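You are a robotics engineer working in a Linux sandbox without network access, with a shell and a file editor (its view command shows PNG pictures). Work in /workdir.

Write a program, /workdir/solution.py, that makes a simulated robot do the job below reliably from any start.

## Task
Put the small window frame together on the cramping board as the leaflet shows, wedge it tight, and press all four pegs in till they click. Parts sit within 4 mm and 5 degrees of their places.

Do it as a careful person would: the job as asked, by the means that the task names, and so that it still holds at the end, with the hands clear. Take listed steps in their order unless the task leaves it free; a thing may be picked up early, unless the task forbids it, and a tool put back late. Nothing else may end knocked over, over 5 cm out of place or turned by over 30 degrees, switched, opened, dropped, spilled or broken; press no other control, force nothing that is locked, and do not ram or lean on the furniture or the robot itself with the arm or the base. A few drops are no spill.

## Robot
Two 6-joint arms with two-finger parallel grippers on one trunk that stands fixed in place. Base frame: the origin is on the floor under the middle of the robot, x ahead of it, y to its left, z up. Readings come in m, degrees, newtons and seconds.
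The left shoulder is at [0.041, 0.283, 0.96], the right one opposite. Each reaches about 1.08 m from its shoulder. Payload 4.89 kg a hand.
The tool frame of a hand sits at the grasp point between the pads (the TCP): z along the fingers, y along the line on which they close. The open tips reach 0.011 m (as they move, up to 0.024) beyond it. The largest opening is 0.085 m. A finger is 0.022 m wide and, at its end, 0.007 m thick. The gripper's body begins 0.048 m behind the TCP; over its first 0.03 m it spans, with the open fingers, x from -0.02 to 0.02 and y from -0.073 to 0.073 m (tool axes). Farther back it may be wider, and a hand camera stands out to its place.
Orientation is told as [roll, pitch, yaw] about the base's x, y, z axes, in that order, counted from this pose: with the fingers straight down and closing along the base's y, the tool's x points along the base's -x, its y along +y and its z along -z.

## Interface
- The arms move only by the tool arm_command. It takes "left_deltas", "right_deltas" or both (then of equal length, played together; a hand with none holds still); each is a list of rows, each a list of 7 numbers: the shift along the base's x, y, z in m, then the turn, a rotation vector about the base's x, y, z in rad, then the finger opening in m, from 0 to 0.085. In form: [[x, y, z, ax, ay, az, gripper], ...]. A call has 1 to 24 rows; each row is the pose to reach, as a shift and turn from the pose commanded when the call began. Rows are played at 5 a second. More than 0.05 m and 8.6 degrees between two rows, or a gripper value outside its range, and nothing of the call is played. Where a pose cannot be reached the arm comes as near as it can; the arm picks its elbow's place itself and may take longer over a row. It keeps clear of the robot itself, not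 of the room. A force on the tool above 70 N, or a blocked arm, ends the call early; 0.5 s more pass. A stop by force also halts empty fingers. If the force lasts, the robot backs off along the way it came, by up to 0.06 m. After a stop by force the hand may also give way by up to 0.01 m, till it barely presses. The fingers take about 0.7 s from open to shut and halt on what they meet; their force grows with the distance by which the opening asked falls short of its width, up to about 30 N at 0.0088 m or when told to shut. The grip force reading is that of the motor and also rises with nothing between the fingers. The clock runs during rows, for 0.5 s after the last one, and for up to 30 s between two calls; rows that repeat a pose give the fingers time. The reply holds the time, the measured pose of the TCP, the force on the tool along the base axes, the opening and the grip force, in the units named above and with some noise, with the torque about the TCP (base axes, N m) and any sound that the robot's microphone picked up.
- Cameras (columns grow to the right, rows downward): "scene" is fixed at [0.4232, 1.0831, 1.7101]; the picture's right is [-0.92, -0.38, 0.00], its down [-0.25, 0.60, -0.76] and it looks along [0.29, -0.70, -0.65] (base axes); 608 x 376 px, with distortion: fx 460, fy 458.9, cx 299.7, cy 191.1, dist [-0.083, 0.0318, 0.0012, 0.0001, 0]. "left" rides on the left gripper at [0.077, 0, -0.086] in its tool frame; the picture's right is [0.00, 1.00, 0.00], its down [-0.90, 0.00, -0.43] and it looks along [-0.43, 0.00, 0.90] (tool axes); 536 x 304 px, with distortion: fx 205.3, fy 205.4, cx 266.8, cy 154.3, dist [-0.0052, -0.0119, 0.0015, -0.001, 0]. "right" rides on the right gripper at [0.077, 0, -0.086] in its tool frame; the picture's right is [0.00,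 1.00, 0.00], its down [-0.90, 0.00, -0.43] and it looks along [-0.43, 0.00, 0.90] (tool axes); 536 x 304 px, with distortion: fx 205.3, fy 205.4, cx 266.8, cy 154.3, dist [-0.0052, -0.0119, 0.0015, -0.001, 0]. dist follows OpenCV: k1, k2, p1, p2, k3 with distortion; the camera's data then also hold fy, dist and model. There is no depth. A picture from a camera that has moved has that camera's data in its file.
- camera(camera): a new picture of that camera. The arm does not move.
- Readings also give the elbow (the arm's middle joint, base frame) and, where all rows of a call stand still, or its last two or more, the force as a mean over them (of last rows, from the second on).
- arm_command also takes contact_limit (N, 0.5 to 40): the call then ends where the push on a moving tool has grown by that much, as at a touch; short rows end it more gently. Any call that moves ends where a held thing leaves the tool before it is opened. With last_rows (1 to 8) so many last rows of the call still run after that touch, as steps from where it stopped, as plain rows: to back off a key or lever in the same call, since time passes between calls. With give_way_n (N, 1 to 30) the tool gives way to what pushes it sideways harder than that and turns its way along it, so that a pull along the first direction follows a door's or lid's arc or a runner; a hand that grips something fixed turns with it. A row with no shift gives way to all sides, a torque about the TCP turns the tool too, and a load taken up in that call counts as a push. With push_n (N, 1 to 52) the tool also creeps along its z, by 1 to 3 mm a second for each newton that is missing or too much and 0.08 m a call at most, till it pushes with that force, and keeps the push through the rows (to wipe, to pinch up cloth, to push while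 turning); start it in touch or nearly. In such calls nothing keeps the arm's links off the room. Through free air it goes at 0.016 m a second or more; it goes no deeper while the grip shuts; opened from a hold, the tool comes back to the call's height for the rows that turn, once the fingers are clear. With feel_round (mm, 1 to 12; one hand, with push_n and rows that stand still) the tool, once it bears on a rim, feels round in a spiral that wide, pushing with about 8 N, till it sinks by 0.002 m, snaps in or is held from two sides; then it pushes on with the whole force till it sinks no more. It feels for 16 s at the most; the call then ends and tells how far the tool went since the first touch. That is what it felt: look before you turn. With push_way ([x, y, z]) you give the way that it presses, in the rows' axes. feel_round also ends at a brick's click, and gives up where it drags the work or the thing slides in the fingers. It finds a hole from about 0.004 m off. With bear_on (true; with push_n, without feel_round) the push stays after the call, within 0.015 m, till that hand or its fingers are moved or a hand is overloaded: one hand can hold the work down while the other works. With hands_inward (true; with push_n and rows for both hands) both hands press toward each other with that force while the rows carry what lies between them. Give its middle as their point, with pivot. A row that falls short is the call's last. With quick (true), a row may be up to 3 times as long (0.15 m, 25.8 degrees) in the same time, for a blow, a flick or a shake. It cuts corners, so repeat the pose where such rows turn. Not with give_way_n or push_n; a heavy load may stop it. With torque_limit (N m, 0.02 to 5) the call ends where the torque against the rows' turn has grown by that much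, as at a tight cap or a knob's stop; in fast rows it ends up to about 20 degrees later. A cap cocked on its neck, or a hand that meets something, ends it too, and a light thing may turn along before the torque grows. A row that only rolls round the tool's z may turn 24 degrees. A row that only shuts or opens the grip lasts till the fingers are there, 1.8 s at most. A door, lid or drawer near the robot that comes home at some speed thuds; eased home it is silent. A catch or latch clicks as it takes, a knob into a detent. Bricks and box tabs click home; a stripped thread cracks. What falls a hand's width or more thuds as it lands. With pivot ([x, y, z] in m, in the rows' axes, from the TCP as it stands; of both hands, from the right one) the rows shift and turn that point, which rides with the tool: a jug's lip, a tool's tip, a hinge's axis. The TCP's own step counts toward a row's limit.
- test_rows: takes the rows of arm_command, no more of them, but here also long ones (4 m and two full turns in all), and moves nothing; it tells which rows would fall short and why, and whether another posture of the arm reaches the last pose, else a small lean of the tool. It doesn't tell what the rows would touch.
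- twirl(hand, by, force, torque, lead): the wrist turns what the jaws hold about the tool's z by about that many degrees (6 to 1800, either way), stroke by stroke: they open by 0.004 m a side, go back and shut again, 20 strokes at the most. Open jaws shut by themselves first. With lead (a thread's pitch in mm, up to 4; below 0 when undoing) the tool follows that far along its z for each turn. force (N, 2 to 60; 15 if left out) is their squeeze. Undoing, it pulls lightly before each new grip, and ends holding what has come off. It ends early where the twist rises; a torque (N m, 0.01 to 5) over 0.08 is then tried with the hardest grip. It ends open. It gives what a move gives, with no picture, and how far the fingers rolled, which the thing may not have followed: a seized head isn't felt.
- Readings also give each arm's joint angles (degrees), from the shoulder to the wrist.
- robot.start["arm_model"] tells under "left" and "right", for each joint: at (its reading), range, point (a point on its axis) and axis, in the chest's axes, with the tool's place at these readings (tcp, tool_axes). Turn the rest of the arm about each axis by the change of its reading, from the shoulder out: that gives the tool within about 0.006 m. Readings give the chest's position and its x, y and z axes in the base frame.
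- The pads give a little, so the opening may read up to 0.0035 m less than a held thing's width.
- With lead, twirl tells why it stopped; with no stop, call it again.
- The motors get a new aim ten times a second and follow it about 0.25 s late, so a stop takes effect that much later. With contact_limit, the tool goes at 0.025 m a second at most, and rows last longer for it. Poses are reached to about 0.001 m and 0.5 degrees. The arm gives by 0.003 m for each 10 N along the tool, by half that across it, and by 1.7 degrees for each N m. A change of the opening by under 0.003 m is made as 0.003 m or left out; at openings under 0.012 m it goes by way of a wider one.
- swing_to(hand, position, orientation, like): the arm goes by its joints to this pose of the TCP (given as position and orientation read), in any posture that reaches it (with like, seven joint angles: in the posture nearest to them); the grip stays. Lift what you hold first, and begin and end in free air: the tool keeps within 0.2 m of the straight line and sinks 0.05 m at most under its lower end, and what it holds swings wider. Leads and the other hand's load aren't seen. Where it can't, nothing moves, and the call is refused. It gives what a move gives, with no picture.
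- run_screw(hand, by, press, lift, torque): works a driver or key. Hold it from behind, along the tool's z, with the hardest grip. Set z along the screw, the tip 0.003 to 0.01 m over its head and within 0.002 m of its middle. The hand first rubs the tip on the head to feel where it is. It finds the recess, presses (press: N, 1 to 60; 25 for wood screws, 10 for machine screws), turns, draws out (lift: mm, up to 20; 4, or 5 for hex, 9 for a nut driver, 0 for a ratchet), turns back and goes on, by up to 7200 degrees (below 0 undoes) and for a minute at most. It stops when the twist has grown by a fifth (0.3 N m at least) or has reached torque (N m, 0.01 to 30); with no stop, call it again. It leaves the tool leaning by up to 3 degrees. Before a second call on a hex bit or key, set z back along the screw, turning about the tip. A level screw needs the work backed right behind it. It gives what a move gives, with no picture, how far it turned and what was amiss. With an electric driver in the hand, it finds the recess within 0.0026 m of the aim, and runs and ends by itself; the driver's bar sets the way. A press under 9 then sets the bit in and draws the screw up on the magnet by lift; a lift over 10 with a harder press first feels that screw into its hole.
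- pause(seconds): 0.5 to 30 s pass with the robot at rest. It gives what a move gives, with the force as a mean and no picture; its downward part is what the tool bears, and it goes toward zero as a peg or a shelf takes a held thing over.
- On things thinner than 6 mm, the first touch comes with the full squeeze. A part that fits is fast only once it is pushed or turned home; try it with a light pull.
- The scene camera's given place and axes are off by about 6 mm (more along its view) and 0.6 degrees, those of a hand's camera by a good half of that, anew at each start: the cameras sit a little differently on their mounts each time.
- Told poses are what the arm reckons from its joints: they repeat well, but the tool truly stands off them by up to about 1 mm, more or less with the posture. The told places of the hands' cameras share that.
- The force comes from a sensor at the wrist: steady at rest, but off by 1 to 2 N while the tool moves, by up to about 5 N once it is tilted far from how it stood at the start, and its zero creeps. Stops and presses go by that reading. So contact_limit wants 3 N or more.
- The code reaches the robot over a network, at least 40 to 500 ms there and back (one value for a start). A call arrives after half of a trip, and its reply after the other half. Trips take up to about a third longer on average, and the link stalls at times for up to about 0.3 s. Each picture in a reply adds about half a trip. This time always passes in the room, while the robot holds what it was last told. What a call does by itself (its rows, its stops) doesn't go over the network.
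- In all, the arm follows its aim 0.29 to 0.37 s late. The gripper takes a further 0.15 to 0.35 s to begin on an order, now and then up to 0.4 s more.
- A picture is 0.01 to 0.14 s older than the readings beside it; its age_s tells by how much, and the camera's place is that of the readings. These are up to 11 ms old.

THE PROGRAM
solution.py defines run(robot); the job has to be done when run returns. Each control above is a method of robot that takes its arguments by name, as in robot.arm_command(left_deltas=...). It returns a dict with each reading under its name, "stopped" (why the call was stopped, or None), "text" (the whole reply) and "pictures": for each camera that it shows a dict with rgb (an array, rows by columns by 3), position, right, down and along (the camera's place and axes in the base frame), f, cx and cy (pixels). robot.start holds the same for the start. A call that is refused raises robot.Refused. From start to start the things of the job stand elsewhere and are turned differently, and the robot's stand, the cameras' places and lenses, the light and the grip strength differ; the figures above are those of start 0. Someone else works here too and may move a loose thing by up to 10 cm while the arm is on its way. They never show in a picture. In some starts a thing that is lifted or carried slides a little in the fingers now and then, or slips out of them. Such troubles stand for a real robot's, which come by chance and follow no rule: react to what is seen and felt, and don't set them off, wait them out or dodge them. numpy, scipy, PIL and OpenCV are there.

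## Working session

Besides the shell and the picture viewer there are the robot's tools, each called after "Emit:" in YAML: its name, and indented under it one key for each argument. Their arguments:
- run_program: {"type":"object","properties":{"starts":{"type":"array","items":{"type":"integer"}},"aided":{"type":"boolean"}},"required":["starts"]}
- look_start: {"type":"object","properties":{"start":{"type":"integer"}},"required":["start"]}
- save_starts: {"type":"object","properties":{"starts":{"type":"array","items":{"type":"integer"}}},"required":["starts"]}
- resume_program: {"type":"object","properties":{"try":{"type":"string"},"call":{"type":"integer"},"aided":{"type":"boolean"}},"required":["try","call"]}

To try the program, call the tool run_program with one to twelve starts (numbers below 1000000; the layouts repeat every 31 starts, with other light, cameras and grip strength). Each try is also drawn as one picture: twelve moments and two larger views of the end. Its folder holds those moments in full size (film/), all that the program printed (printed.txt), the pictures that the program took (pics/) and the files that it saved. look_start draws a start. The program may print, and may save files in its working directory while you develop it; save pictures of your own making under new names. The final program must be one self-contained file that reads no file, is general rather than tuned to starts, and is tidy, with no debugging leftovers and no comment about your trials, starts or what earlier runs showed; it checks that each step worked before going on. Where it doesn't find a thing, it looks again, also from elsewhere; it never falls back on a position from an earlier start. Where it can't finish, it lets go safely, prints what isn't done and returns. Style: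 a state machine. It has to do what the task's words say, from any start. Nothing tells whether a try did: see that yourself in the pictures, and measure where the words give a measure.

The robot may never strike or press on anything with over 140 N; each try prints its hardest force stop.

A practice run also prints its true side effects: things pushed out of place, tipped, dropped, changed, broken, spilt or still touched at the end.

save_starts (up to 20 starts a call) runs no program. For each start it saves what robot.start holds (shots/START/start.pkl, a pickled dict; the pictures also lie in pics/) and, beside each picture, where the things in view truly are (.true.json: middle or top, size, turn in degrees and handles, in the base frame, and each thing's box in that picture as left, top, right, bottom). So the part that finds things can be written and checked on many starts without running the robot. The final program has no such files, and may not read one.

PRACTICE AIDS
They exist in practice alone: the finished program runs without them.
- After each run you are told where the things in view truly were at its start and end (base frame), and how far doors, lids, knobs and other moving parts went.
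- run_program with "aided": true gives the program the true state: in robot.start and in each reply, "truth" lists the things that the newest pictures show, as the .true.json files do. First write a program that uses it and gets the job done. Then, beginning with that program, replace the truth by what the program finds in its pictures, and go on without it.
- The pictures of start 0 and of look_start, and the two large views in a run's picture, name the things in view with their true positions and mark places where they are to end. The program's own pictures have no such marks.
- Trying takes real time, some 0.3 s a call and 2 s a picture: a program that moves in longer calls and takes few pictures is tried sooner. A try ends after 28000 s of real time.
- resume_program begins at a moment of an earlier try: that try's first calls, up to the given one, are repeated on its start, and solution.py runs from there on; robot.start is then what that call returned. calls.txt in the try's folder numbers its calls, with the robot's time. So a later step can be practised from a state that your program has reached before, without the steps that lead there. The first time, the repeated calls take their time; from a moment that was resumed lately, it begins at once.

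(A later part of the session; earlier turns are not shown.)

```bash
cd /workdir && cat src/40_vision.py
```

```text
# ---------------------------------------------------------------- vision

CELL = 0.002                                    # the size of a cell in the maps of the bench

# How freely a fit may shift and turn a thing.
AT_REST = np.array([0.01, 0.01, 1e-6, 1e-4, 1e-4, 10.0])
ROUGHLY_AT_REST = np.array([0.01, 0.01, 0.003, 0.5, 0.5, 10.0])
IN_A_HOLE = np.array([0.0001, 0.0001, 0.003, 0.3, 0.3, 1e-4])
FIXED = np.array([0.001, 0.001, 1e-6, 1e-4, 1e-4, 0.15])
IN_HAND = np.array([0.0002, 0.0002, 0.003, 0.3, 3.0, 1.0])


def lattice(x0, x1, y0, y1, z):
    """The points of a map, with x running along its rows and y down its columns."""
    x, y = np.meshgrid(np.arange(x0, x1, CELL), np.arange(y0, y1, CELL))
    return np.stack([x, y, np.full(x.shape, z)], -1)


def hull(pixels):
    """The convex outline of the pixels, in eighths of a pixel."""
    return cv2.convexHull(np.round(np.clip(pixels, -2000, 2000) * 8).astype(np.int32))


def paint(image, pixels, value, grow=0):
    cv2.fillConvexPoly(image, hull(pixels), value, shift=3)
    cv2.polylines(image, [hull(pixels)], True, value, 2 * grow + 1, shift=3)


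def sample(image, pixels):
    pixels = pixels.astype(np.float32)
    return cv2.remap(image, pixels[..., 0], pixels[..., 1], cv2.INTER_LINEAR)


def camera_frame(picture):
    result = frame(*picture["position"])
    result[:3, :3] = Rotation.from_matrix(np.array([picture["right"], picture["down"], picture["along"]]).T).as_matrix()
    return result


class View:
    """A picture from a hand's camera, placed by that hand's present calibration."""

    def __init__(self, hand, picture, tool, opening):
        self.hand, self.picture, self.tool, self.opening = hand, picture, tool, opening
        self.told = camera_frame(picture)
        red, green, blue = cv2.split(cv2.GaussianBlur(np.asarray(picture["rgb"], np.float32), (0, 0), 0.6) + 6.0)
        self.tone = cv2.merge([(red + green + blue) / 3, 2.0 * (red - green), green - blue])
        self.colour = cv2.GaussianBlur(cv2.merge([np.log(red / green), np.log(green)]), (0, 0), 0.7)
        slope = norm(np.dstack([cv2.Sobel(self.tone, cv2.CV_32F, *way) / 8 for way in ((1, 0), (0, 1))]), axis=2)
        slope /= cv2.blur(self.tone[..., 0], (7, 7)) + 25.0
        self.grain = cv2.medianBlur(np.uint8(np.minimum(1500 * slope, 255)), 41) / np.float32(1500)
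        self.settle()

    def settle(self):
        """Takes over the hand's calibration and blanks out the hand's own fingers."""
        self.camera = self.told @ self.hand.mount
        self.eye = self.camera[:3, 3]
        self.free = np.zeros(self.tone.shape[:2], np.uint8)
        self.free[3:-3, 3:-3] = 1
        for piece in self.tool @ gripper_boxes(self.opening)[:7]:
            paint(self.free, self.project(carry(piece, CUBE)), 0, 2 if self.hand.calibrated else 10)

    def project(self, points, camera=None):
        camera = self.camera if camera is None else camera
        local = (points - camera[:3, 3]) @ camera[:3, :3]
        depth = np.maximum(local[..., 2], 1e-3)
        x, y = local[..., 0] / depth, local[..., 1] / depth
        k1, k2, p1, p2, k3 = self.picture.get("dist", [0.0] * 5)
        r2 = np.minimum(x * x + y * y, 3.0)
        scale = 1 + r2 * (k1 + r2 * (k2 + r2 * k3)) + 2 * np.clip(p1 * y + p2 * x, -0.02, 0.02)
        return np.stack([self.picture["f"] * (x * scale + p2 * r2) + self.picture["cx"],
                         self.picture.get("fy", self.picture["f"]) * (y * scale + p1 * r2) + self.picture["cy"]], -1)

    def shows(self, points, things):
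        """Which points are in the picture and hidden neither by the fingers nor by the things."""
        shown = sample(self.free, self.project(points)[None])[0] > 0 if len(points) else np.zeros(0, bool)
        for thing in things:
            if shown.any():
                shown[shown] = ~thing.hides(points[shown], self.eye)
        return shown

    def colour_of(self, points, things=()):
        """The median redness and log brightness at the points, or None if none shows."""
        shown = self.shows(points, things)
        return np.median(sample(self.colour, self.project(points[shown])[None])[0], 0) if shown.any() else None

    def level_map(self, points, things):
        """A map of new edges, as doubled angles, and of the redness; also how well each cell is seen."""
        pixels, height = self.project(points), points[0, 0, 2]
        tone = sample(self.tone, pixels)
        across, down = (cv2.Sobel(tone, cv2.CV_32F, *way) / (8 * tone[..., :1] + 200.0) for way in ((1, 0), (0, 1)))
        doubled = np.dstack([(across ** 2 - down ** 2).sum(-1), 2 * (across * down).sum(-1)])
        slope = np.sqrt(norm(doubled, axis=-1))
        strength = ramp(slope, 0.008, 0.04) * slope / (cv2.dilate(slope, np.ones((3, 3))) + 1e-6)
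        free = self.free.copy()
        for corners in (carry(thing.pose, corners) for thing in things for corners in thing.shape.corners):
            cv2.polylines(free, [hull(self.project(corners))], True, 0, 3, shift=3)
            if corners[:, 2].max() > height:
                paint(free, self.project(np.maximum(corners, [-9.0, -9.0, height])), 0)
        return (np.dstack([unit(doubled) * strength[..., None], sample(self.colour, pixels)[..., 0] - self.hand.grey]),
                sample(free, pixels)[..., None] / ((points - self.eye) ** 2).sum(-1, keepdims=True) ** 1.5)

    def visible_edges(self, thing, others):
        index = thing.shape.edges_seen_from(carry(inv(thing.pose), self.eye))
        return index[self.shows(carry(thing.pose, thing.shape.points[index]), [thing, *others])]

    def match(self, thing, index, reach):
        """Seeks the picture's edge across each sampled edge: its normal, place, miss and clarity."""
        points = carry(thing.pose, thing.shape.points[index])
        pixels = self.project(points)
        along = unit(self.project(points + 0.001 * thing.shape.tangents[index] @ thing.pose[:3, :3].T) - pixels)
        normals = along[:, ::-1] * [1, -1]
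        steps = np.arange(-2 * reach - 1.5, 2 * reach + 1.6, 0.5)
        line = pixels[:, None] + normals[:, None] * steps[:, None]
        left, middle, right = (sample(self.tone, line + aside * along[:, None]) for aside in (-1.0, 0.0, 1.0))
        profile = (left + middle + right) / 3
        light = profile[..., 0].mean(1, keepdims=True) + 25.0
        slope, aslant = norm(profile[:, 2:] - profile[:, :-2], axis=2) / light, norm(left - right, axis=2)[:, 2:-2] / (2 * light)
        before, here, after = slope[:, :-2], slope[:, 1:-1], slope[:, 2:]
        peaks = (here >= before) & (here > after) & (sample(self.free, line[:, 2:-2]) > 0)
        misses = steps[2:-2] + 0.25 * (before - after) / np.minimum(before + after - 2 * here, -1e-6)
        grain = sample(self.grain, pixels[:, None]) + 0.002
        clarity = peaks * np.minimum(ramp(here, 0.01, 0.03), ramp(here / grain, 1.2, 2.4)) * ramp(aslant / (here + 1e-6), 0.9, 0.45)
        merit = (clarity + 0.1) * peaks * np.minimum(here, 0.12) * np.exp(-0.5 * (misses / reach) ** 2)
        best = np.arange(len(index)), merit.argmax(1)
        miss = np.where(peaks[best], misses[best], 0.0)
        return normals, (normals * pixels).sum(1) + miss, miss, clarity[best]


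def solve(misses, weights, spread, change, slack):
    """Robust least squares for the change that cancels the misses, with a prior of that spread."""
    for _ in range(3):
        now = misses(change)
        slopes = np.stack([(misses(change + step) - now) / 0.01 for step in np.diag(spread) * 0.01], 1)
        trust = weights / (1 + (now / slack) ** 2) / 0.7 ** 2
        curvature = slopes.T @ (slopes * trust[:, None]) + np.eye(len(spread))
        change = change - spread * np.linalg.solve(curvature, slopes.T @ (trust * now) + change / spread)
    return change


def fit(thing, views, others, spread=AT_REST, axes=None, reaches=(4.0, 2.5, 1.5, 1.0)):
    """Moves the thing till its edges lie on those in the views; spread is its freedom along the axes."""
    start = thing.pose
    axes = frame(*thing.middle) if axes is None else axes
    rest, change = inv(axes) @ start, np.zeros(6)
    seen = [(view, view.visible_edges(thing, others)) for view in views]
    seen = [(view, index) for view, index in seen if len(index) >= 6]
    for reach in reaches if seen else ():
        found = [(view, thing.shape.points[index], *view.match(thing, index, reach)) for view, index in seen]

        def misses(trial):
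            pose = axes @ nudge(trial) @ rest
            return np.concatenate([(view.project(carry(pose, points)) * normals).sum(1) - places
                                   for view, points, normals, places, _, _ in found])

        change = solve(misses, np.concatenate([each[-1] for each in found]), spread, change, 0.6 * reach)
        thing.pose = axes @ nudge(change) @ rest


def support(thing, views, others):
    """The share of the thing's visible edges that the views bear out, and how much of it they show.

    The dull steel of a dog never stands out all round, so less is asked of it.
    """
    hits, rims, shown = [np.zeros(0)], [np.zeros(0, bool)], 0.0
    for view in views:
        index = view.visible_edges(thing, others)
        if len(index) >= 6:
            _, _, miss, clarity = view.match(thing, index, 1.0)
            hits.append(clarity * ramp(abs(miss), 1.8, 1.0))
            rims.append(thing.shape.is_rim[index])
            shown = max(shown, len(index) / len(thing.shape.edges_seen_from(carry(inv(thing.pose), view.eye))))
    hits, weights = np.concatenate(hits), 1.0 + np.concatenate(rims)
    return (hits @ weights) / max(weights.sum(), 1.0) / (0.8 if thing.shape is DOG else 1.0), shown


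def calibrate(hand, views, board, others):
    """Finds how the camera sits on its mount, together with the place of the board."""
    spread = np.array([0.003, 0.003, 0.003, 0.4, 0.4, 0.4, 0.01, 0.01, 1.0])
    start, change = board.pose, np.zeros(9)
    for reach in (5.0, 4.0, 3.0, 2.0, 1.5, 1.0, 1.0):
        seen = [(view, view.visible_edges(board, others)) for view in views]
        found = [(view, BOARD.points[index], *view.match(board, index, reach), 1 + 2 * BOARD.is_rim[index])
                 for view, index in seen if len(index)]

        def misses(trial):
            mount, pose = nudge(trial[:6]), start @ frame(trial[6], trial[7], yaw=trial[8])
            return np.concatenate([(view.project(carry(pose, points), view.told @ mount) * normals).sum(1) - places
                                   for view, points, normals, places, _, _, _ in found])

        change = solve(misses, np.concatenate([each[-2] * each[-1] for each in found]), spread, change, 0.4 * reach)
        hand.mount, board.pose = nudge(change[:6]), start @ frame(change[6], change[7], yaw=change[8])
        hand.calibrated = reach <= 2.0
        for view in views:
            view.settle()
    top = carry(board.pose, level(np.transpose(combinations(*[np.linspace(-0.1, 0.1, 12)] * 2)), 0.0))
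    hand.grey = np.median([colour[0] for colour in (view.colour_of(top, others) for view in views) if colour is not None])
```

```bash
cd /workdir && cat src/50_scene.py src/60_arm.py
```

```text
# ---------------------------------------------------------------- what lies on the bench

STANDING = frame(pitch=-90.0)
LEANING = frame(z=0.005, pitch=-59.6)

# How each shape can rest on a flat top, and the steps in which its turn is sought.
RESTS = {
    STILE: [(frame(z=0.015), np.arange(0, 180, 3))],
    RAIL: [(frame(z=0.015), np.arange(0, 180, 5))],
    BLOCK: [(frame(z=0.012), np.arange(0, 180, 5))],
    WEDGE: [(frame(z=0.012), np.arange(0, 360, 8))],
    DOG: [(frame(z=0.03) @ STANDING, [0]), (frame(z=0.012), np.arange(0, 360, 12))],
    PEG: [(frame(z=0.005), np.arange(0, 180, 10))],
}
# The range of each shape's redness, counted from that of the grey board.
REDNESS = {STILE: (0.04, 0.7), RAIL: (0.04, 0.7), BLOCK: (-0.07, 0.13),
           WEDGE: (-0.12, 0.25), DOG: (-0.14, 0.16), PEG: (0.0, 0.4)}
# The holes in which a thing may stand: its shape, what they are in, their places, and the height of its middle.
SOCKETS = [(PEG, BLOCK, BLOCK_HOLES, 0.021), (PEG, STILE, STILE_HOLES, 0.015), (DOG, BOARD, DOG_HOLES, 0.01)]
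CONTENTS = {STILE: 2, RAIL: 2, BLOCK: 1, PEG: 4, WEDGE: 2, DOG: 2}

# The heights at which things come to lie: on the bench, on the board and on the frame.
LEVELS = (BENCH_Z, BOARD_Z, BOARD_Z + 0.029)
# In the board's frame: the part of the bench that is in reach, the bench top, the post and the work further left.
REACH = np.array([[-0.2, -0.56], [0.48, 0.76]])
BENCH = box(-0.2, 0.49, -0.54, 1.3, -0.2, BENCH_Z - BOARD_Z)
POST = np.array([box(-0.348, -0.317, -0.8, -0.572, -0.5, 0.25), box(-0.328, -0.2, -0.8, -0.626, -0.5, 1.2)])
OTHER_WORK = np.array([box(-0.105, -0.025, 0.67, 0.75, -0.03, 0.15), box(-0.02, 0.5, 0.74, 1.3, -0.03, 0.25)])


def outline_from_above(shape, rest):
    """The edge samples that the resting shape shows from straight above, and their directions."""
    index = shape.edges_seen_from(carry(inv(rest), 5 * UP))
    points = carry(rest, shape.points[index])
    shown = ~Thing(shape, rest).hides(points, 5 * UP) & (points[:, 2] > 0.8 * rest[2, 3])
    _, spaced = np.unique(np.round(points[shown, :2] / 0.004), axis=0, return_index=True)
    return points[shown][spaced], shape.tangents[index[shown][spaced]] @ rest[:3, :3].T


def edge_filters(outline, tangents, yaw):
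    """The pair of filters that matches the turned outline to a map of doubled angles."""
    half = int(norm(outline[:, :2], axis=1).max() / CELL) + 2
    columns, rows = np.round(carry(frame(yaw=yaw), outline)[:, :2] / CELL).astype(int).T + half
    doubled = 2 * np.radians(heading(tangents) + yaw + 90.0)
    filters = np.zeros((2, 2 * half + 1, 2 * half + 1), np.float32)
    np.add.at(filters, (slice(None), rows, columns), np.array([np.cos(doubled), np.sin(doubled)]) / len(outline))
    return filters


def board_in(view):
    """The board, found by its pair of dog holes, or None."""
    points = lattice(0.5, 1.1, -0.5, 0.6, BOARD_Z)
    pixels = view.project(points)
    light = sample(view.colour, pixels)[..., 1]
    depth = cv2.morphologyEx(light, cv2.MORPH_BLACKHAT, np.ones((13, 13)))
    depth = cv2.GaussianBlur(np.minimum(depth, 1.0), (0, 0), 2.2) * sample(view.free, pixels)
    peaks = (depth > 0.3) & (depth == cv2.dilate(depth, np.ones((11, 11))))
    spots = points[peaks][np.argsort(-depth[peaks])[:25]]
    best, best_share = None, 0.75
    for left, right in itertools.permutations(spots, 2):
        yaw = wrap(heading(left - right) - 90.0)
        if abs(norm(left - right) - 2 * DOG_HOLES[0][1]) < 0.012 and abs(yaw) < 30.0:
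            board = Thing(BOARD, frame(*(left + right) / 2, yaw) @ frame(-DOG_HOLES[0][0]))
            fit(board, [view], [], ROUGHLY_AT_REST, reaches=(2.5, 2.0, 1.5, 1.0))
            share, shown = support(board, [view], [])
            if share > best_share and shown > 0.4:
                best, best_share = Thing(BOARD, frame(*board.middle[:2], BOARD_Z, heading(board.pose[:3, 0]))), share
    return best


def leaflet_in(views, board):
    """The leaflet that leans behind the board, found by its white margin, or None."""
    rim = np.array([(0.0, y, 0.0) for y in np.linspace(-0.2, 0.2, 12)]
                   + [(x, y, 0.0) for x in np.linspace(0.01, 0.13, 6) for y in (-0.21, 0.21)])
    inward = np.where(rim[:, :1] == 0.0, [0.007, 0.0, 0.0], rim * [0.0, -0.007 / 0.21, 0.0])
    feet = level(np.transpose(combinations(np.arange(0.16, 0.34, 0.007), np.arange(-0.24, 0.24, 0.01))), BENCH_Z - BOARD_Z)
    tried = []
    for yaw in np.arange(-20.0, 21.0, 2.5):
        inner, outer = (carry(board.pose, feet[:, None] + carry(frame(yaw=yaw) @ LEANING, rim + way * inward)) for way in (1, -1))
        score = np.zeros(len(feet))
        for view in views:
            inside, outside = view.project(inner), view.project(outer)
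            step = sample(view.colour, inside)[..., 1] - sample(view.colour, outside)[..., 1]
            score += (np.clip(step, -0.6, 0.6) * sample(view.free, inside) * sample(view.free, outside)).sum(1)
        tried.append((score.max(), Thing(LEAFLET, board.pose @ frame(*feet[score.argmax()], yaw) @ LEANING)))
    leaflet = max(tried, key=lambda each: each[0])[1]
    fit(leaflet, views, [board], ROUGHLY_AT_REST)
    share, _ = support(leaflet, views, [board])
    return leaflet if share > 0.6 else None


def overlap(thing, other):
    if clearance(thing.boxes, other.boxes) > 1e-6:
        return False
    return other.hides(carry(thing.pose, thing.shape.inside), thing.middle + 1e-6).mean() > 0.1


class Scene:
    """The board and the things round it, as far as they have been seen."""

    def __init__(self, board):
        self.board, self.surveyed = board, board.pose
        self.things = []
        self.last_loss = board.middle

    def all(self, shape):
        return [thing for thing in self.things if thing.shape is shape]

    def others(self, *these):
        return [thing for thing in [self.board, *self.things] if thing not in these]

    def missing(self):
        return [shape for shape, count in CONTENTS.items() if len(self.all(shape)) < count]

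    def on_board(self, x=0.0, y=0.0, z=0.0, yaw=0.0):
        return self.board.pose @ frame(x, y, z, yaw)

    def is_over_board(self, point):
        return (abs(carry(inv(self.board.pose), point)[:2]) < BOARD.size[:2] / 2).all()

    def floor(self, point):
        """The height of the highest top under that point."""
        boxes = np.vstack([thing.boxes for thing in self.others()])
        tops = boxes[:, 2, 3] + abs(boxes[:, 2, :3]).sum(1)
        local = np.linalg.solve(boxes[:, :3, :3], (point - boxes[:, :3, 3])[..., None] * [[1.0], [1.0], [0.0]])
        return tops[(abs(local).max((1, 2)) < 1.0) & (tops < point[2])].max(initial=BENCH_Z)

    def post(self):
        return self.board.pose @ POST

    def obstacles(self, *except_these, post=True):
        return np.vstack([self.board.pose @ np.vstack([[BENCH], OTHER_WORK])] + [self.post()] * post
                         + [thing.boxes for thing in self.others(*except_these)])

    def host(self, thing):
        """The thing in whose hole this one stands, if any."""
        if thing.upright:
            foot = thing.middle - 0.02 * thing.axis
            return next((other for other in self.others(thing) if other.hides(foot[None], foot + 1e-6)[0]), None)

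    def move(self, thing, pose):
        for guest in [other for other in self.things if self.host(other) is thing]:
            guest.pose = pose @ inv(thing.pose) @ guest.pose
        thing.pose = pose

    def forget(self, thing):
        gone = [other for other in self.things if other is thing or self.host(other) is thing]
        self.things = [other for other in self.things if other not in gone]
        self.last_loss = thing.middle

    def likeness(self, thing, views):
        """How well the views bear out a thing that is not yet known; at least two of them have to show it."""
        others, (low, high) = self.others(), REDNESS[thing.shape]
        shares, shown = np.array([support(thing, [view], others) for view in views]).T
        colours = [(view.colour_of(carry(thing.pose, thing.shape.inside), others), view.hand.grey) for view in views]
        redness = [colour[0] - grey for colour, grey in colours if colour is not None]
        if ((shares > 0.4) & (shown > 0.2)).sum() < 2 or shown.max() < 0.33 or redness and not low < np.median(redness) < high:
            return 0.0
        return np.average(shares, weights=shown)

    def align(self, view):
        """Shifts the scene by the little that this arm, in this posture, sees the board off its place."""
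        seen = Thing(BOARD, self.surveyed)
        fit(seen, [view], self.things, FIXED, reaches=(2.0, 1.5, 1.0))
        shift = seen.pose @ inv(self.board.pose)
        for thing in self.others(view.hand.held):
            thing.pose = shift @ thing.pose

    def refresh(self, view, *targets):
        """Measures the targets, follows what has moved and forgets what is gone; returns the things it saw."""
        self.align(view)
        seen = []
        for thing in sorted(self.things, key=lambda each: each.shape in ROUND):
            if thing.shape is LEAFLET or thing is view.hand.held or thing not in self.things \
                    or norm(thing.corners - view.eye, axis=1).min() > 0.33:
                continue
            others, trial = self.others(thing), Thing(thing.shape, thing.pose)
            fit(trial, [view], others, IN_A_HOLE if self.host(thing) else AT_REST, reaches=(3.0, 2.0, 1.5, 1.0))
            share, shown = support(trial, [view], others)
            thing.note = round(float(share), 2), round(shown, 2)
            if share > 0.55 and shown > 0.2:
                if thing in targets or share > support(thing, [view], others)[0] + 0.1:
                    self.move(thing, trial.pose)
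                seen.append(thing)
            elif share < 0.35 and shown > (0.33 if thing.upright else 0.5):
                self.forget(thing)
        return seen

    def complete(self, views, spot=None):
        """Seeks all that is missing: on the whole bench, or round that spot and on top of other things too."""
        region, levels = REACH + self.board.middle[:2], LEVELS[:1]
        if spot is not None:
            region, levels = np.clip(spot[:2] + [[-0.22], [0.22]], *region), LEVELS
            views = [view for view in views if norm((view.eye - spot)[:2]) < 0.35]
        for shape in CONTENTS if len(views) > 1 else ():
            if shape in self.missing():
                self.admit(self.standing(shape, views))
            if shape in self.missing():
                self.admit(self.lying(shape, views, region, levels))

    def admit(self, candidates):
        for share, thing in sorted(candidates, key=lambda each: -each[0]):
            thing.note = round(float(share), 2)
            rivals = self.all(thing.shape) if self.host(thing) else self.others()
            if share > 0.62 and thing.shape in self.missing() and not any(overlap(thing, other) for other in rivals):
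                self.things.append(thing)

    def standing(self, shape, views):
        """A thing of that shape in each hole that takes one, with its likeness."""
        for guest, host_shape, places, height in SOCKETS:
            for host, (x, y) in itertools.product(self.others(), places):
                if guest is shape and host.shape is host_shape:
                    thing = Thing(shape, host.pose @ frame(x, y, height) @ STANDING)
                    fit(thing, views, self.others(), IN_A_HOLE, reaches=(2.0, 1.0))
                    yield self.likeness(thing, views), thing

    def lying(self, shape, views, region, levels):
        """Things of that shape wherever the views hint at one, with their likeness."""
        for (rest, yaws), floor in itertools.product(RESTS[shape], levels):
            for pose in itertools.islice(self.proposals(shape, views, rest, yaws, floor, region), 12):
                for turn in (0,) if shape is RAIL or len(yaws) == 1 else (0, 180):
                    thing = Thing(shape, pose @ frame(yaw=turn))
                    fit(thing, views, self.others())
                    yield self.likeness(thing, views), thing

    def proposals(self, shape, views, rest, yaws, floor, region):
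        """Free places at which the views show the shape's outline, the likeliest first."""
        outline, tangents = outline_from_above(shape, rest)
        points = lattice(*region.T.ravel(), floor + np.median(outline[:, 2]))
        maps = [view.level_map(points, self.others()) for view in views]
        fused = np.float32(sum(layers * weight for layers, weight in maps) / (1.0 + sum(weight for _, weight in maps)))
        scores = np.array([sum(cv2.filter2D(fused[..., i], -1, kernel)
                               for i, kernel in enumerate(edge_filters(outline, tangents, yaw))) for yaw in yaws])
        redness = cv2.GaussianBlur(fused[..., 2], (0, 0), 1.0)
        best = scores.max(0) * ramp(redness, REDNESS[shape][0] - 0.08, REDNESS[shape][0])
        peaks = np.argwhere((best > 0.1) & (best == cv2.dilate(best, np.ones((7, 7)))))
        for row, column in sorted(peaks, key=lambda cell: -best[tuple(cell)]):
            x, y, _ = points[row, column]
            top = self.floor(np.array([x, y, floor + 0.01]))
            thing = Thing(shape, frame(x, y, top, yaws[scores[:, row, column].argmax()]) @ rest)
            if top > floor - 0.01 and not any(overlap(thing, other) for other in self.others()):
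                yield thing.pose


# ---------------------------------------------------------------- one arm

def path_through(corners, step=0.002, turn=0.5):
    legs = [np.array(corners[:1], float)]
    for start, end in zip(corners, corners[1:]):
        count = int(max(norm(end[:3] - start[:3]) / step, abs(end[3:] - start[3:]).sum() / turn)) + 1
        legs.append(np.linspace(start, end, count + 1)[1:])
    return np.vstack(legs)


class Arm:
    """Commands one arm by absolute poses, and keeps its readings and its camera's calibration."""

    def __init__(self, robot, name):
        self.robot, self.name, self.side = robot, name, 1 if name == "left" else -1
        self.mount, self.calibrated, self.grey = np.eye(4), False, 0.0
        self.held, self.grasp, self.clicks = None, None, 0
        self.read(robot.start)
        self.aim, self.opening = self.pose, min(self.width, OPEN)
        self.lens = inv(self.tool) @ camera_frame(robot.start["pictures"][name])
        self.home = np.array([0.41, 0.45 if self.side > 0 else -0.37, 0.96, 0.0, 0.0, 0.0])

    def read(self, reply):
        roll, pitch, yaw = reply[self.name + "_orientation"]
        self.tool = frame(*reply[self.name + "_position"], yaw, pitch, roll)
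        self.tool[:3, :3] = self.tool[:3, :3] @ FINGERS_DOWN
        self.pose = self.unwound(tool_poses(self.tool))
        self.force = np.array(reply[self.name + "_ft_force"], float)
        self.width = reply[self.name + "_width"]
        heard = [line for line in reply["text"].splitlines() if line.startswith("heard")]
        self.clicks += any("snap" in line or "click" in line for line in heard)
        if self.held:
            self.held.pose = self.tool @ self.grasp

    def unwound(self, pose):
        """The pose with its yaw counted the way in which the wrist can turn to it."""
        middle = heading(Posture(self.side, tool_frames([pose])).ahead[0])
        return np.r_[pose[:3], middle + wrap(pose[3] - middle), pose[4:]]

    @property
    def parked(self):
        return norm(self.aim[:3] - self.home[:3]) < 0.01

    def boxes(self, pose):
        tool = tool_frames(pose)
        return np.vstack([tool @ gripper_boxes(OPEN), Posture(self.side, tool[None]).boxes()[0]])

    def command(self, rows, **options):
        reply = self.robot.arm_command(**{self.name + "_deltas": [[*map(float, row), self.opening] for row in rows]},
                                       **options)
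        self.read(reply)
        fell_short = "out of reach" in reply["text"]
        if reply["stopped"] or fell_short:
            self.aim = self.pose
        if self.held and ("left the tool" in (reply["stopped"] or "") or self.width < self.opening + 0.003):
            raise Trouble(f"the {self.held.shape.name} slipped from the fingers")
        if fell_short:
            raise Trouble("a pose was out of reach")
        return reply["stopped"]

    def follow(self, corners, step=0.04, rest=1, touch=None, **options):
        """Goes through the poses in rows of that step. With touch, tells whether that force stopped it."""
        path = path_through([self.aim, *map(self.unwound, corners)], min(0.002, step / 4))
        frames, at = tool_frames(path), 0
        if touch:
            options["contact_limit"] = touch
        while True:
            turns = Rotation.from_matrix(frames[:, :3, :3] @ frames[at, :3, :3].T).as_rotvec()
            deltas, rows = np.c_[path[:, :3] - path[at, :3], turns], []
            while at < len(path) - 1 and len(rows) < 24 - rest and norm(turns[at]) < 2.6:
                gone = np.cumsum(norm(np.diff(deltas[at:].reshape(-1, 2, 3), axis=0), axis=2) / [step, 0.14], 0).max(1)
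                at += max(1, np.searchsorted(gone, 1.001))
                rows.append(deltas[at])
            arrived = at == len(path) - 1
            stopped = self.command(rows + rows[-1:] * (rest * arrived), **options)
            if stopped and not touch:
                raise Trouble("the arm met something")
            if stopped:
                return True
            self.aim = path[at]
            if arrived:
                return False

    def move(self, pose, **options):
        return self.follow([pose], **options)

    def shift(self, shift, **options):
        return self.move(shifted(self.aim, shift), **options)

    def move_exactly(self, pose):
        """Moves in free air, and makes up for what the arm falls short."""
        for _ in range(3):
            self.move(pose, step=0.02, rest=2)
            error = self.pose - self.aim
            if norm(error[:3]) < 0.0007 and abs(error[3:]).max() < 0.5:
                return
            self.aim = self.pose

    def stroke(self, shift, force):
        """Moves level by the shift while bearing down with that force."""
        self.shift(shift, step=0.004, push_n=force, push_way=[0.0, 0.0, -1.0])
        self.aim = self.pose

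    def set_fingers(self, opening):
        self.opening = float(np.clip(opening, 0.0, OPEN))
        self.command(np.zeros((3, 6)))

    def look(self):
        picture = self.robot.camera(camera=self.name)["pictures"][self.name]
        self.tool = camera_frame(picture) @ inv(self.lens)
        if self.held:
            self.held.pose = self.tool @ self.grasp
        return View(self, picture, self.tool, float(np.clip(self.width, 0.0, OPEN)))
```

```bash
cd /workdir && cat src/70_plan.py
```

```text
# ---------------------------------------------------------------- planning

# Where along its length each part may be taken, the best place first.
HOLDS = {STILE: (0.0, 0.02, -0.02, 0.04, -0.04, 0.06, -0.06), RAIL: (0.0, 0.015, -0.015, 0.03, -0.03),
         WEDGE: (0.012, 0.024, 0.0, 0.036, -0.012), DOG: (0.017, 0.01, 0.022, 0.0), PEG: (0.014, 0.018, 0.021, 0.0)}
OVER_ALL = 0.855                                # with the TCP this high, the fingers pass over every part
TILTS = np.arange(-60.0, 56.0, 5.0)
# Spots of the bench, in the board's frame, where a part may be put down to be taken anew.
STOPOVERS = [(x, y) for y in (0.27, -0.27, 0.36, -0.36) for x in (-0.1, 0.0)]
PAD_POINT = 0.008                               # the middle of a grip lies this far back from the fingertips


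class Plan:
    """A way for one arm to take a thing at one tool pose and to leave it at another."""

    def __init__(self, cost, arm, start, end=None, opening=OPEN, width=None, goal=None):
        self.cost, self.arm, self.start, self.end = cost, arm, start, end
        self.opening, self.width, self.goal = opening, width, goal


def cheapest(plans):
    return min(filter(None, plans), key=lambda plan: plan.cost, default=None)


def holds(thing):
    """Rows of: the point of the thing between the pads, the hand's yaw, the width, and how poor a hold it is."""
    shape, rows = thing.shape, []
    length, across, _ = shape.size
    yaws = np.arange(-180.0, 180.0, 15.0) if thing.upright else heading(thing.axis) + np.array([0.0, 180.0])
    for rank, along in enumerate(HOLDS[shape]):
        width = 0.02 + 0.16 * (along + PAD) if shape is WEDGE else across
        rows += [(*thing.middle + along * thing.axis, yaw, width, 0.3 * rank) for yaw in yaws]
    if shape in ROUND and abs(thing.axis[2]) < 0.1:
        rows += [(*thing.middle + aside * np.cross(UP, thing.axis), yaw + 90.0, length, 1.0 + 150.0 * abs(aside))
                 for aside in (0.0, 0.004, -0.004, 0.007, -0.007) for yaw in yaws]
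    return np.array(rows)


def grips(thing, floor):
    """Tool poses that take the thing, the width between the pads at each, and how poor a grip it is."""
    rows, rounded = holds(thing), thing.shape in ROUND
    extras = [0.0] if thing.upright else [0.0, 0.004] if rounded else [0.0, 0.005, 0.01, 0.014, 0.017]
    row, tilt, extra = combinations(np.arange(len(rows)), TILTS, extras)
    point, (yaw, width, cost) = rows[row, :3], rows[row, 3:].T
    to_tip = PAD_POINT * np.cos(np.radians(tilt))
    to_corner = to_tip + PAD * abs(np.sin(np.radians(tilt)))
    rise = np.maximum(0.0, floor + (0.002 if rounded else 0.005) + to_corner - point[:, 2]) + extra
    poses = np.c_[point + rise[:, None] * UP, yaw, tilt, np.zeros(len(yaw))]
    poses[:, :3] -= tool_frames(poses)[:, :3, 2] * (tip_reach(width) - PAD_POINT)[:, None]
    if rounded:
        bite = to_corner - rise
        cost, keep = cost + 100.0 * extra, bite > 0.0025
    else:
        bite = thing.shape.size[2] / 2 - rise + to_tip
        cost, keep = cost + 3.0 * ramp(bite, 0.018, 0.005) ** 2, bite > 0.0055
    return poses[keep], width[keep], cost[keep]


def likenesses(shape, pose):
    """The poses in which a thing of that shape fills the same room as in this one."""
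    if shape in ROUND:
        return [pose @ frame(roll=spin) for spin in np.arange(0.0, 360.0, 5.0)]
    return [pose @ frame(yaw=yaw) for yaw in ((0.0, 180.0) if shape is RAIL else (0.0,))]


def fingertips(poses, opening, rise=0.0):
    """The corners of the fingers at each pose, up to that height over their ends."""
    tip = tip_reach(opening)
    pieces = [box(-PAD, PAD, -opening / 2 - thick, opening / 2 + thick, tip - max(rise, back), tip - back)
              for thick, back in ((0.0065, 0.0), (0.0125, 0.007)) if back <= rise]
    frames = tool_frames(poses)
    return np.vstack([carry(piece, CUBE) for piece in pieces]) @ frames[:, :3, :3].transpose(0, 2, 1) + frames[:, None, :3, 3]


class Planner:
    """Chooses grips, pushes, routes and viewpoints that are in reach and touch nothing else."""

    def __init__(self, scene, arms):
        self.scene, self.arms = scene, arms
        self.tried = []

    def obstacles(self, arm, thing=None):
        """All that this arm has to keep clear of while it works on the thing."""
        return np.vstack([self.scene.obstacles(thing)] + [other.boxes(other.home) for other in self.arms if other is not arm])

    def strain(self, arm, poses):
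        """How awkward each pose is, or how like one that has failed; infinite if it or the air above is out of reach."""
        posture, above = (Posture(arm.side, tool_frames(poses + [0, 0, rise, 0, 0, 0])) for rise in (0.0, 0.05))
        cost = (1.5 * ramp(above.stretch, 0.785, 0.811) + (poses[:, 4] / 35.0) ** 2 + 0.4 * ramp(poses[:, 4], 0.0, -30.0)
                + 0.5 * (posture.twist / 168.0) ** 2 + 0.4 * arm.parked)
        for pose in self.tried:
            cost += 1.0 * ((norm(poses[:, :3] - pose[:3], axis=1) < 0.006) & (abs(wrap(poses[:, 3:] - pose[3:])).max(1) < 8.0))
        return np.where(posture.in_reach & above.in_reach, cost, np.inf)

    @staticmethod
    def room(arm, poses, opening, obstacles, load=None):
        """The gap between the obstacles and the arm, with its load, at each pose."""
        frames = tool_frames(poses)
        pieces = gripper_boxes(opening) if load is None else np.vstack([gripper_boxes(opening), load])
        return clearance(np.concatenate([frames[:, None] @ pieces, Posture(arm.side, frames).boxes()], 1), obstacles)

    def crowding(self, arm, poses, openings, thing, poses_of_thing):
        """How close the hand comes to other things, and its body to the thing itself; infinite if it touches."""
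        gap, obstacles = np.zeros(len(poses)), self.obstacles(arm, thing)
        relative = inv(poses_of_thing) @ tool_frames(poses)
        for opening in np.unique(openings):
            same = openings == opening
            gap[same] = np.minimum(self.room(arm, poses[same], opening, obstacles),
                                   clearance(relative[same][:, None] @ gripper_boxes(opening)[4:], thing.shape.boxes))
        return np.where(gap > 0.0012, 3.0 * ramp(gap, 0.006, 0.001) ** 2, np.inf)

    def takes(self, arm, thing):
        """The grips that this arm can make on the thing where it lies: poses, widths, openings and costs."""
        poses, widths, costs = grips(thing, self.scene.floor(thing.middle))
        costs = costs + self.strain(arm, poses)
        index, slack = combinations(np.flatnonzero(np.isfinite(costs)), [0.008, 0.004, 0.002])
        poses, widths, openings = poses[index], widths[index], widths[index] + 2 * slack
        costs = costs[index] + 2.0 * ramp(slack, 0.008, 0.002) ** 2 + self.crowding(arm, poses, openings, thing, thing.pose)
        order = [i for i in np.argsort(costs) if np.isfinite(costs[i])]
        order = np.array(order, int)[np.sort(np.unique(index[order], return_index=True)[1])]
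        return poses[order], widths[order], openings[order], costs[order]

    def vacant(self, thing, poses, margin):
        """Those of the poses at which the thing would keep that margin from all that it doesn't rest on."""
        raised = np.array([frame(z=margin + 0.001) @ pose @ thing.shape.boxes for pose in poses])
        gaps = clearance(raised, self.scene.obstacles(thing), 2 * margin)
        return [pose for pose, gap in zip(poses, gaps) if gap > margin]

    def transfer(self, thing, goals, takes=None):
        """The best plan that takes the thing to one of the goal poses, or None."""
        best = None
        for arm in self.arms if len(goals) else ():
            starts, widths, openings, costs = takes[arm] if takes else self.takes(arm, thing)
            grip, goal = combinations(np.arange(len(starts)), np.arange(len(goals)))
            ends = tool_poses(np.array(goals)[goal] @ inv(thing.pose) @ tool_frames(starts)[grip])
            total = np.where((abs(ends[:, 4]) < 61.0) & (abs(ends[:, 5]) < 3.0), costs[grip] + self.strain(arm, ends), np.inf)
            order = np.argsort(total)[:min(np.isfinite(total).sum(), 3000)]
            for batch in np.split(order, range(100, len(order), 300)) if len(order) else ():
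                if best and total[batch[0]] >= best.cost:
                    break
                full = total[batch] + self.crowding(arm, ends[batch], widths[grip[batch]] + 0.006, thing,
                                                    np.array(goals)[goal[batch]])
                i, cost = batch[full.argmin()], full.min()
                if np.isfinite(cost):
                    best = cheapest([best, Plan(cost, arm, starts[grip[i]], ends[i], openings[grip[i]],
                                                widths[grip[i]], goals[goal[i]])])
        return best

    def free_spots(self, thing, rest):
        """The poses in which the thing, turned as in that rest, can be put on a free spot of the bench."""
        height = rest[2, 3] - Thing(thing.shape, rest).corners[:, 2].min() + BENCH_Z - BOARD_Z
        rest = frame(*-rest[:3, 3]) @ rest
        return self.vacant(thing, [self.scene.on_board(x, y, height, yaw) @ rest
                                   for x, y in STOPOVERS for yaw in np.arange(0.0, 360.0, 45.0)], 0.02)

    def set_down(self, arm):
        """The best plan that puts what the arm holds on a free spot, or None."""
        spots = np.reshape(self.free_spots(arm.held, arm.held.pose), (-1, 4, 4))
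        ends = tool_poses(spots @ inv(arm.grasp))
        costs = self.strain(arm, ends) + self.crowding(arm, ends, np.full(len(ends), arm.width + 0.008), arm.held, spots)
        return cheapest(Plan(cost, arm, arm.aim, end, goal=spot) for cost, end, spot in zip(costs, ends, spots) if cost < np.inf)

    def stopover(self, thing, goals):
        """The best plan that puts the thing down where it can be taken to one of the goals, or None."""
        takes = {arm: self.takes(arm, thing) for arm in self.arms}
        stands = thing.shape is DOG and thing.axis[2] > 0.99
        spots = self.free_spots(thing, STANDING)[::8] if stands else self.free_spots(thing, np.eye(4))
        lying, plans = thing.pose, []
        for spot in spots if any(len(poses) for poses, *_ in takes.values()) else ():
            first = self.transfer(thing, likenesses(thing.shape, spot), takes)
            if first and not any(plan.cost < first.cost + 1.0 for plan in plans):
                thing.pose = spot
                second = self.transfer(thing, goals)
                thing.pose = lying
                if second:
                    first.cost += second.cost
                    plans.append(first)
        return cheapest(plans)

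    def touches(self, thing, starts, ends, opening, costs=0.0):
        """The best of the straight strokes from starts to ends, for whichever arm, or None."""
        plans = []
        for arm in self.arms:
            cost = costs + np.maximum(self.strain(arm, starts), self.strain(arm, ends))
            gap = np.min([self.room(arm, poses, opening, self.obstacles(arm, thing))
                          for poses in (starts, (starts + ends) / 2, ends)], 0)
            gap = np.minimum(gap, clearance(tool_frames(starts)[:, None] @ gripper_boxes(opening), thing.boxes))
            cost = np.where(gap > 0.0012, cost + 3.0 * ramp(gap, 0.005, 0.001) ** 2, np.inf)
            if np.isfinite(cost.min()):
                plans.append(Plan(cost.min(), arm, starts[cost.argmin()], ends[cost.argmin()], opening))
        return cheapest(plans)

    def push(self, thing, spot, way, travel, opening=0.0):
        """A plan that pushes the thing along the level way, with the fingertips at that spot of its side."""
        turns, tilts, asides = combinations([0.0, 180.0] if opening else [0.0, 90.0, 180.0, 270.0], TILTS, [0.0, 0.003, -0.003])
        poses = np.c_[np.zeros((len(turns), 3)), heading(way) + turns, tilts, np.zeros(len(turns))]
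        top, floor, aside = thing.corners[:, 2].max(), self.scene.floor(thing.middle), np.cross(UP, way)
        ends, fingers = fingertips(poses, opening), fingertips(poses, opening, top - floor - 0.008)
        poses[:, :3] = (np.r_[spot[:2], floor + 0.006] - np.outer(ends[..., 2].min(1), UP)
                        - np.outer((fingers @ way).max(1), way) + np.outer(asides - (ends @ aside).mean(1), aside))
        return self.touches(thing, shifted(poses, -0.008 * way), shifted(poses, travel * way), opening,
                            100.0 * abs(asides) + 0.3 * (turns % 180 == 0))

    def press(self, thing, spot, travel):
        """A plan that brings the lowest edge of the shut fingers down on that spot of the thing's top."""
        yaws, tilts = combinations(np.arange(-180.0, 180.0, 15.0), TILTS)
        poses = np.c_[np.zeros((len(yaws), 3)), yaws, tilts, np.zeros(len(yaws))]
        edge = np.c_[np.sign(tilts) * (PAD - 0.001), np.zeros(len(yaws)), np.full(len(yaws), tip_reach(0.0))]
        poses[:, :3] = spot - (tool_frames(poses)[:, :3, :3] @ edge[:, :, None])[..., 0]
        return self.touches(thing, shifted(poses, 0.008 * UP), shifted(poses, travel), 0.0)

    def drag(self, thing):
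        """A plan that draws the thing along under the fingertips, to where it is easier to take, or None."""
        lying, floor, plans = thing.pose, self.scene.floor(thing.middle), []
        top = thing.middle + thing.shape.size[2] / 2 * UP
        for way in (frame(yaw=yaw)[:3, 0] for yaw in heading(thing.axis) + np.arange(0.0, 360.0, 30.0)):
            for distance in (0.015, 0.03, 0.06, 0.09):
                swept = [frame(*(share * distance * way)) @ lying for share in (0.25, 0.5, 0.75, 1.0)]
                plan = self.press(thing, top, distance * way)
                if not plan or len(self.vacant(thing, swept, 0.0003)) < len(swept) or self.scene.floor(swept[-1][:3, 3]) < floor - 0.003:
                    break
                thing.pose, plan.goal = swept[-1], swept[-1]
                hemmed = 20.0 - 200.0 * clearance(frame(z=0.03) @ thing.boxes, self.scene.obstacles(thing))
                plan.cost += 20.0 * distance + min(self.takes(arm, thing)[-1].min(initial=hemmed) for arm in self.arms)
                thing.pose = lying
                plans.append(plan)
        return cheapest(plans)

    def route(self, arm, goal):
        """The corners of the lowest clear way to the goal."""
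        start, goal = arm.aim, arm.unwound(goal)
        low = self.scene.obstacles(arm.held, post=False)
        tall = np.vstack([self.scene.post()] + [other.boxes(other.pose) for other in self.arms if other is not arm])
        load = arm.grasp @ arm.held.shape.boxes if arm.held else None
        opening = max(arm.opening, min(arm.width, OPEN))

        def is_clear(corners):
            poses = path_through(corners, 0.015, 6.0)
            return (Posture(arm.side, tool_frames(poses[2:])).in_reach.all()
                    and self.room(arm, poses, opening, low, load).min() > (0.018 if arm.held else 0.012)
                    and self.room(arm, poses, opening, tall, load).min() > 0.0005)

        lowest = max(min(start[2], goal[2]), 0.0 if arm.held else OVER_ALL)
        heights = lowest + np.array([0, 1, 2, 3, 4, 5, 6, 8, 10, 13, 16, 20]) * 0.01
        dice = np.random.default_rng(0)
        for attempt in range(20 * len(heights)):
            first, last = (np.r_[pose[:2], max(pose[2], heights[attempt % len(heights)]), pose[3:]] for pose in (start, goal))
            middle = (first + last) / 2
            inward = np.r_[middle[:2] + 0.12 * unit(np.array([0.55, 0.1 * arm.side]) - middle[:2]), middle[2]]
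            ways = [[], [np.r_[first[:3], last[3:]]], [np.r_[last[:3], first[3:]]], [np.r_[inward, first[3:]], np.r_[inward, last[3:]]]]
            if attempt >= len(heights):
                detours = [first, last] + dice.normal(size=(2, 2, 6)) * [0.06, 0.1, 0.0, 15.0, 0.0, 0.0]
                ways = [[detours[0, 0]], [detours[0, 1]], list(detours[1])]
            for via in ways:
                if is_clear([first, *via, last]):
                    return [first, *via, last, goal]
        raise Trouble("there is no clear way for the arm")

    def viewpoint(self, spot, distance, arms, yaw=None):
        """The arm and the pose from which its camera best sees the spot at about that distance."""
        yaws, tilts, farther = combinations(np.arange(-90.0, 91.0, 15.0), np.arange(-10.0, 41.0, 5.0), [0.0, 0.03, 0.06, 0.12])
        poses = np.c_[np.zeros((len(yaws), 3)), yaws, tilts, np.zeros(len(yaws))]
        sight = LENS + (distance + farther)[:, None] * unit(np.array([-0.25, 0.0, 1.0]))
        poses[:, :3] = spot - (tool_frames(poses)[:, :3, :3] @ sight[:, :, None])[..., 0]
        plans = []
        for arm in arms:
            cost = self.strain(arm, poses) + 20.0 * farther + (0.0 if yaw is None else ((yaws - yaw) / 20.0) ** 2)
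            cost[self.room(arm, poses, OPEN, self.obstacles(arm)) < 0.025] = np.inf
            if np.isfinite(cost.min()):
                plans.append(Plan(cost.min(), arm, poses[cost.argmin()]))
        return cheapest(plans)
```

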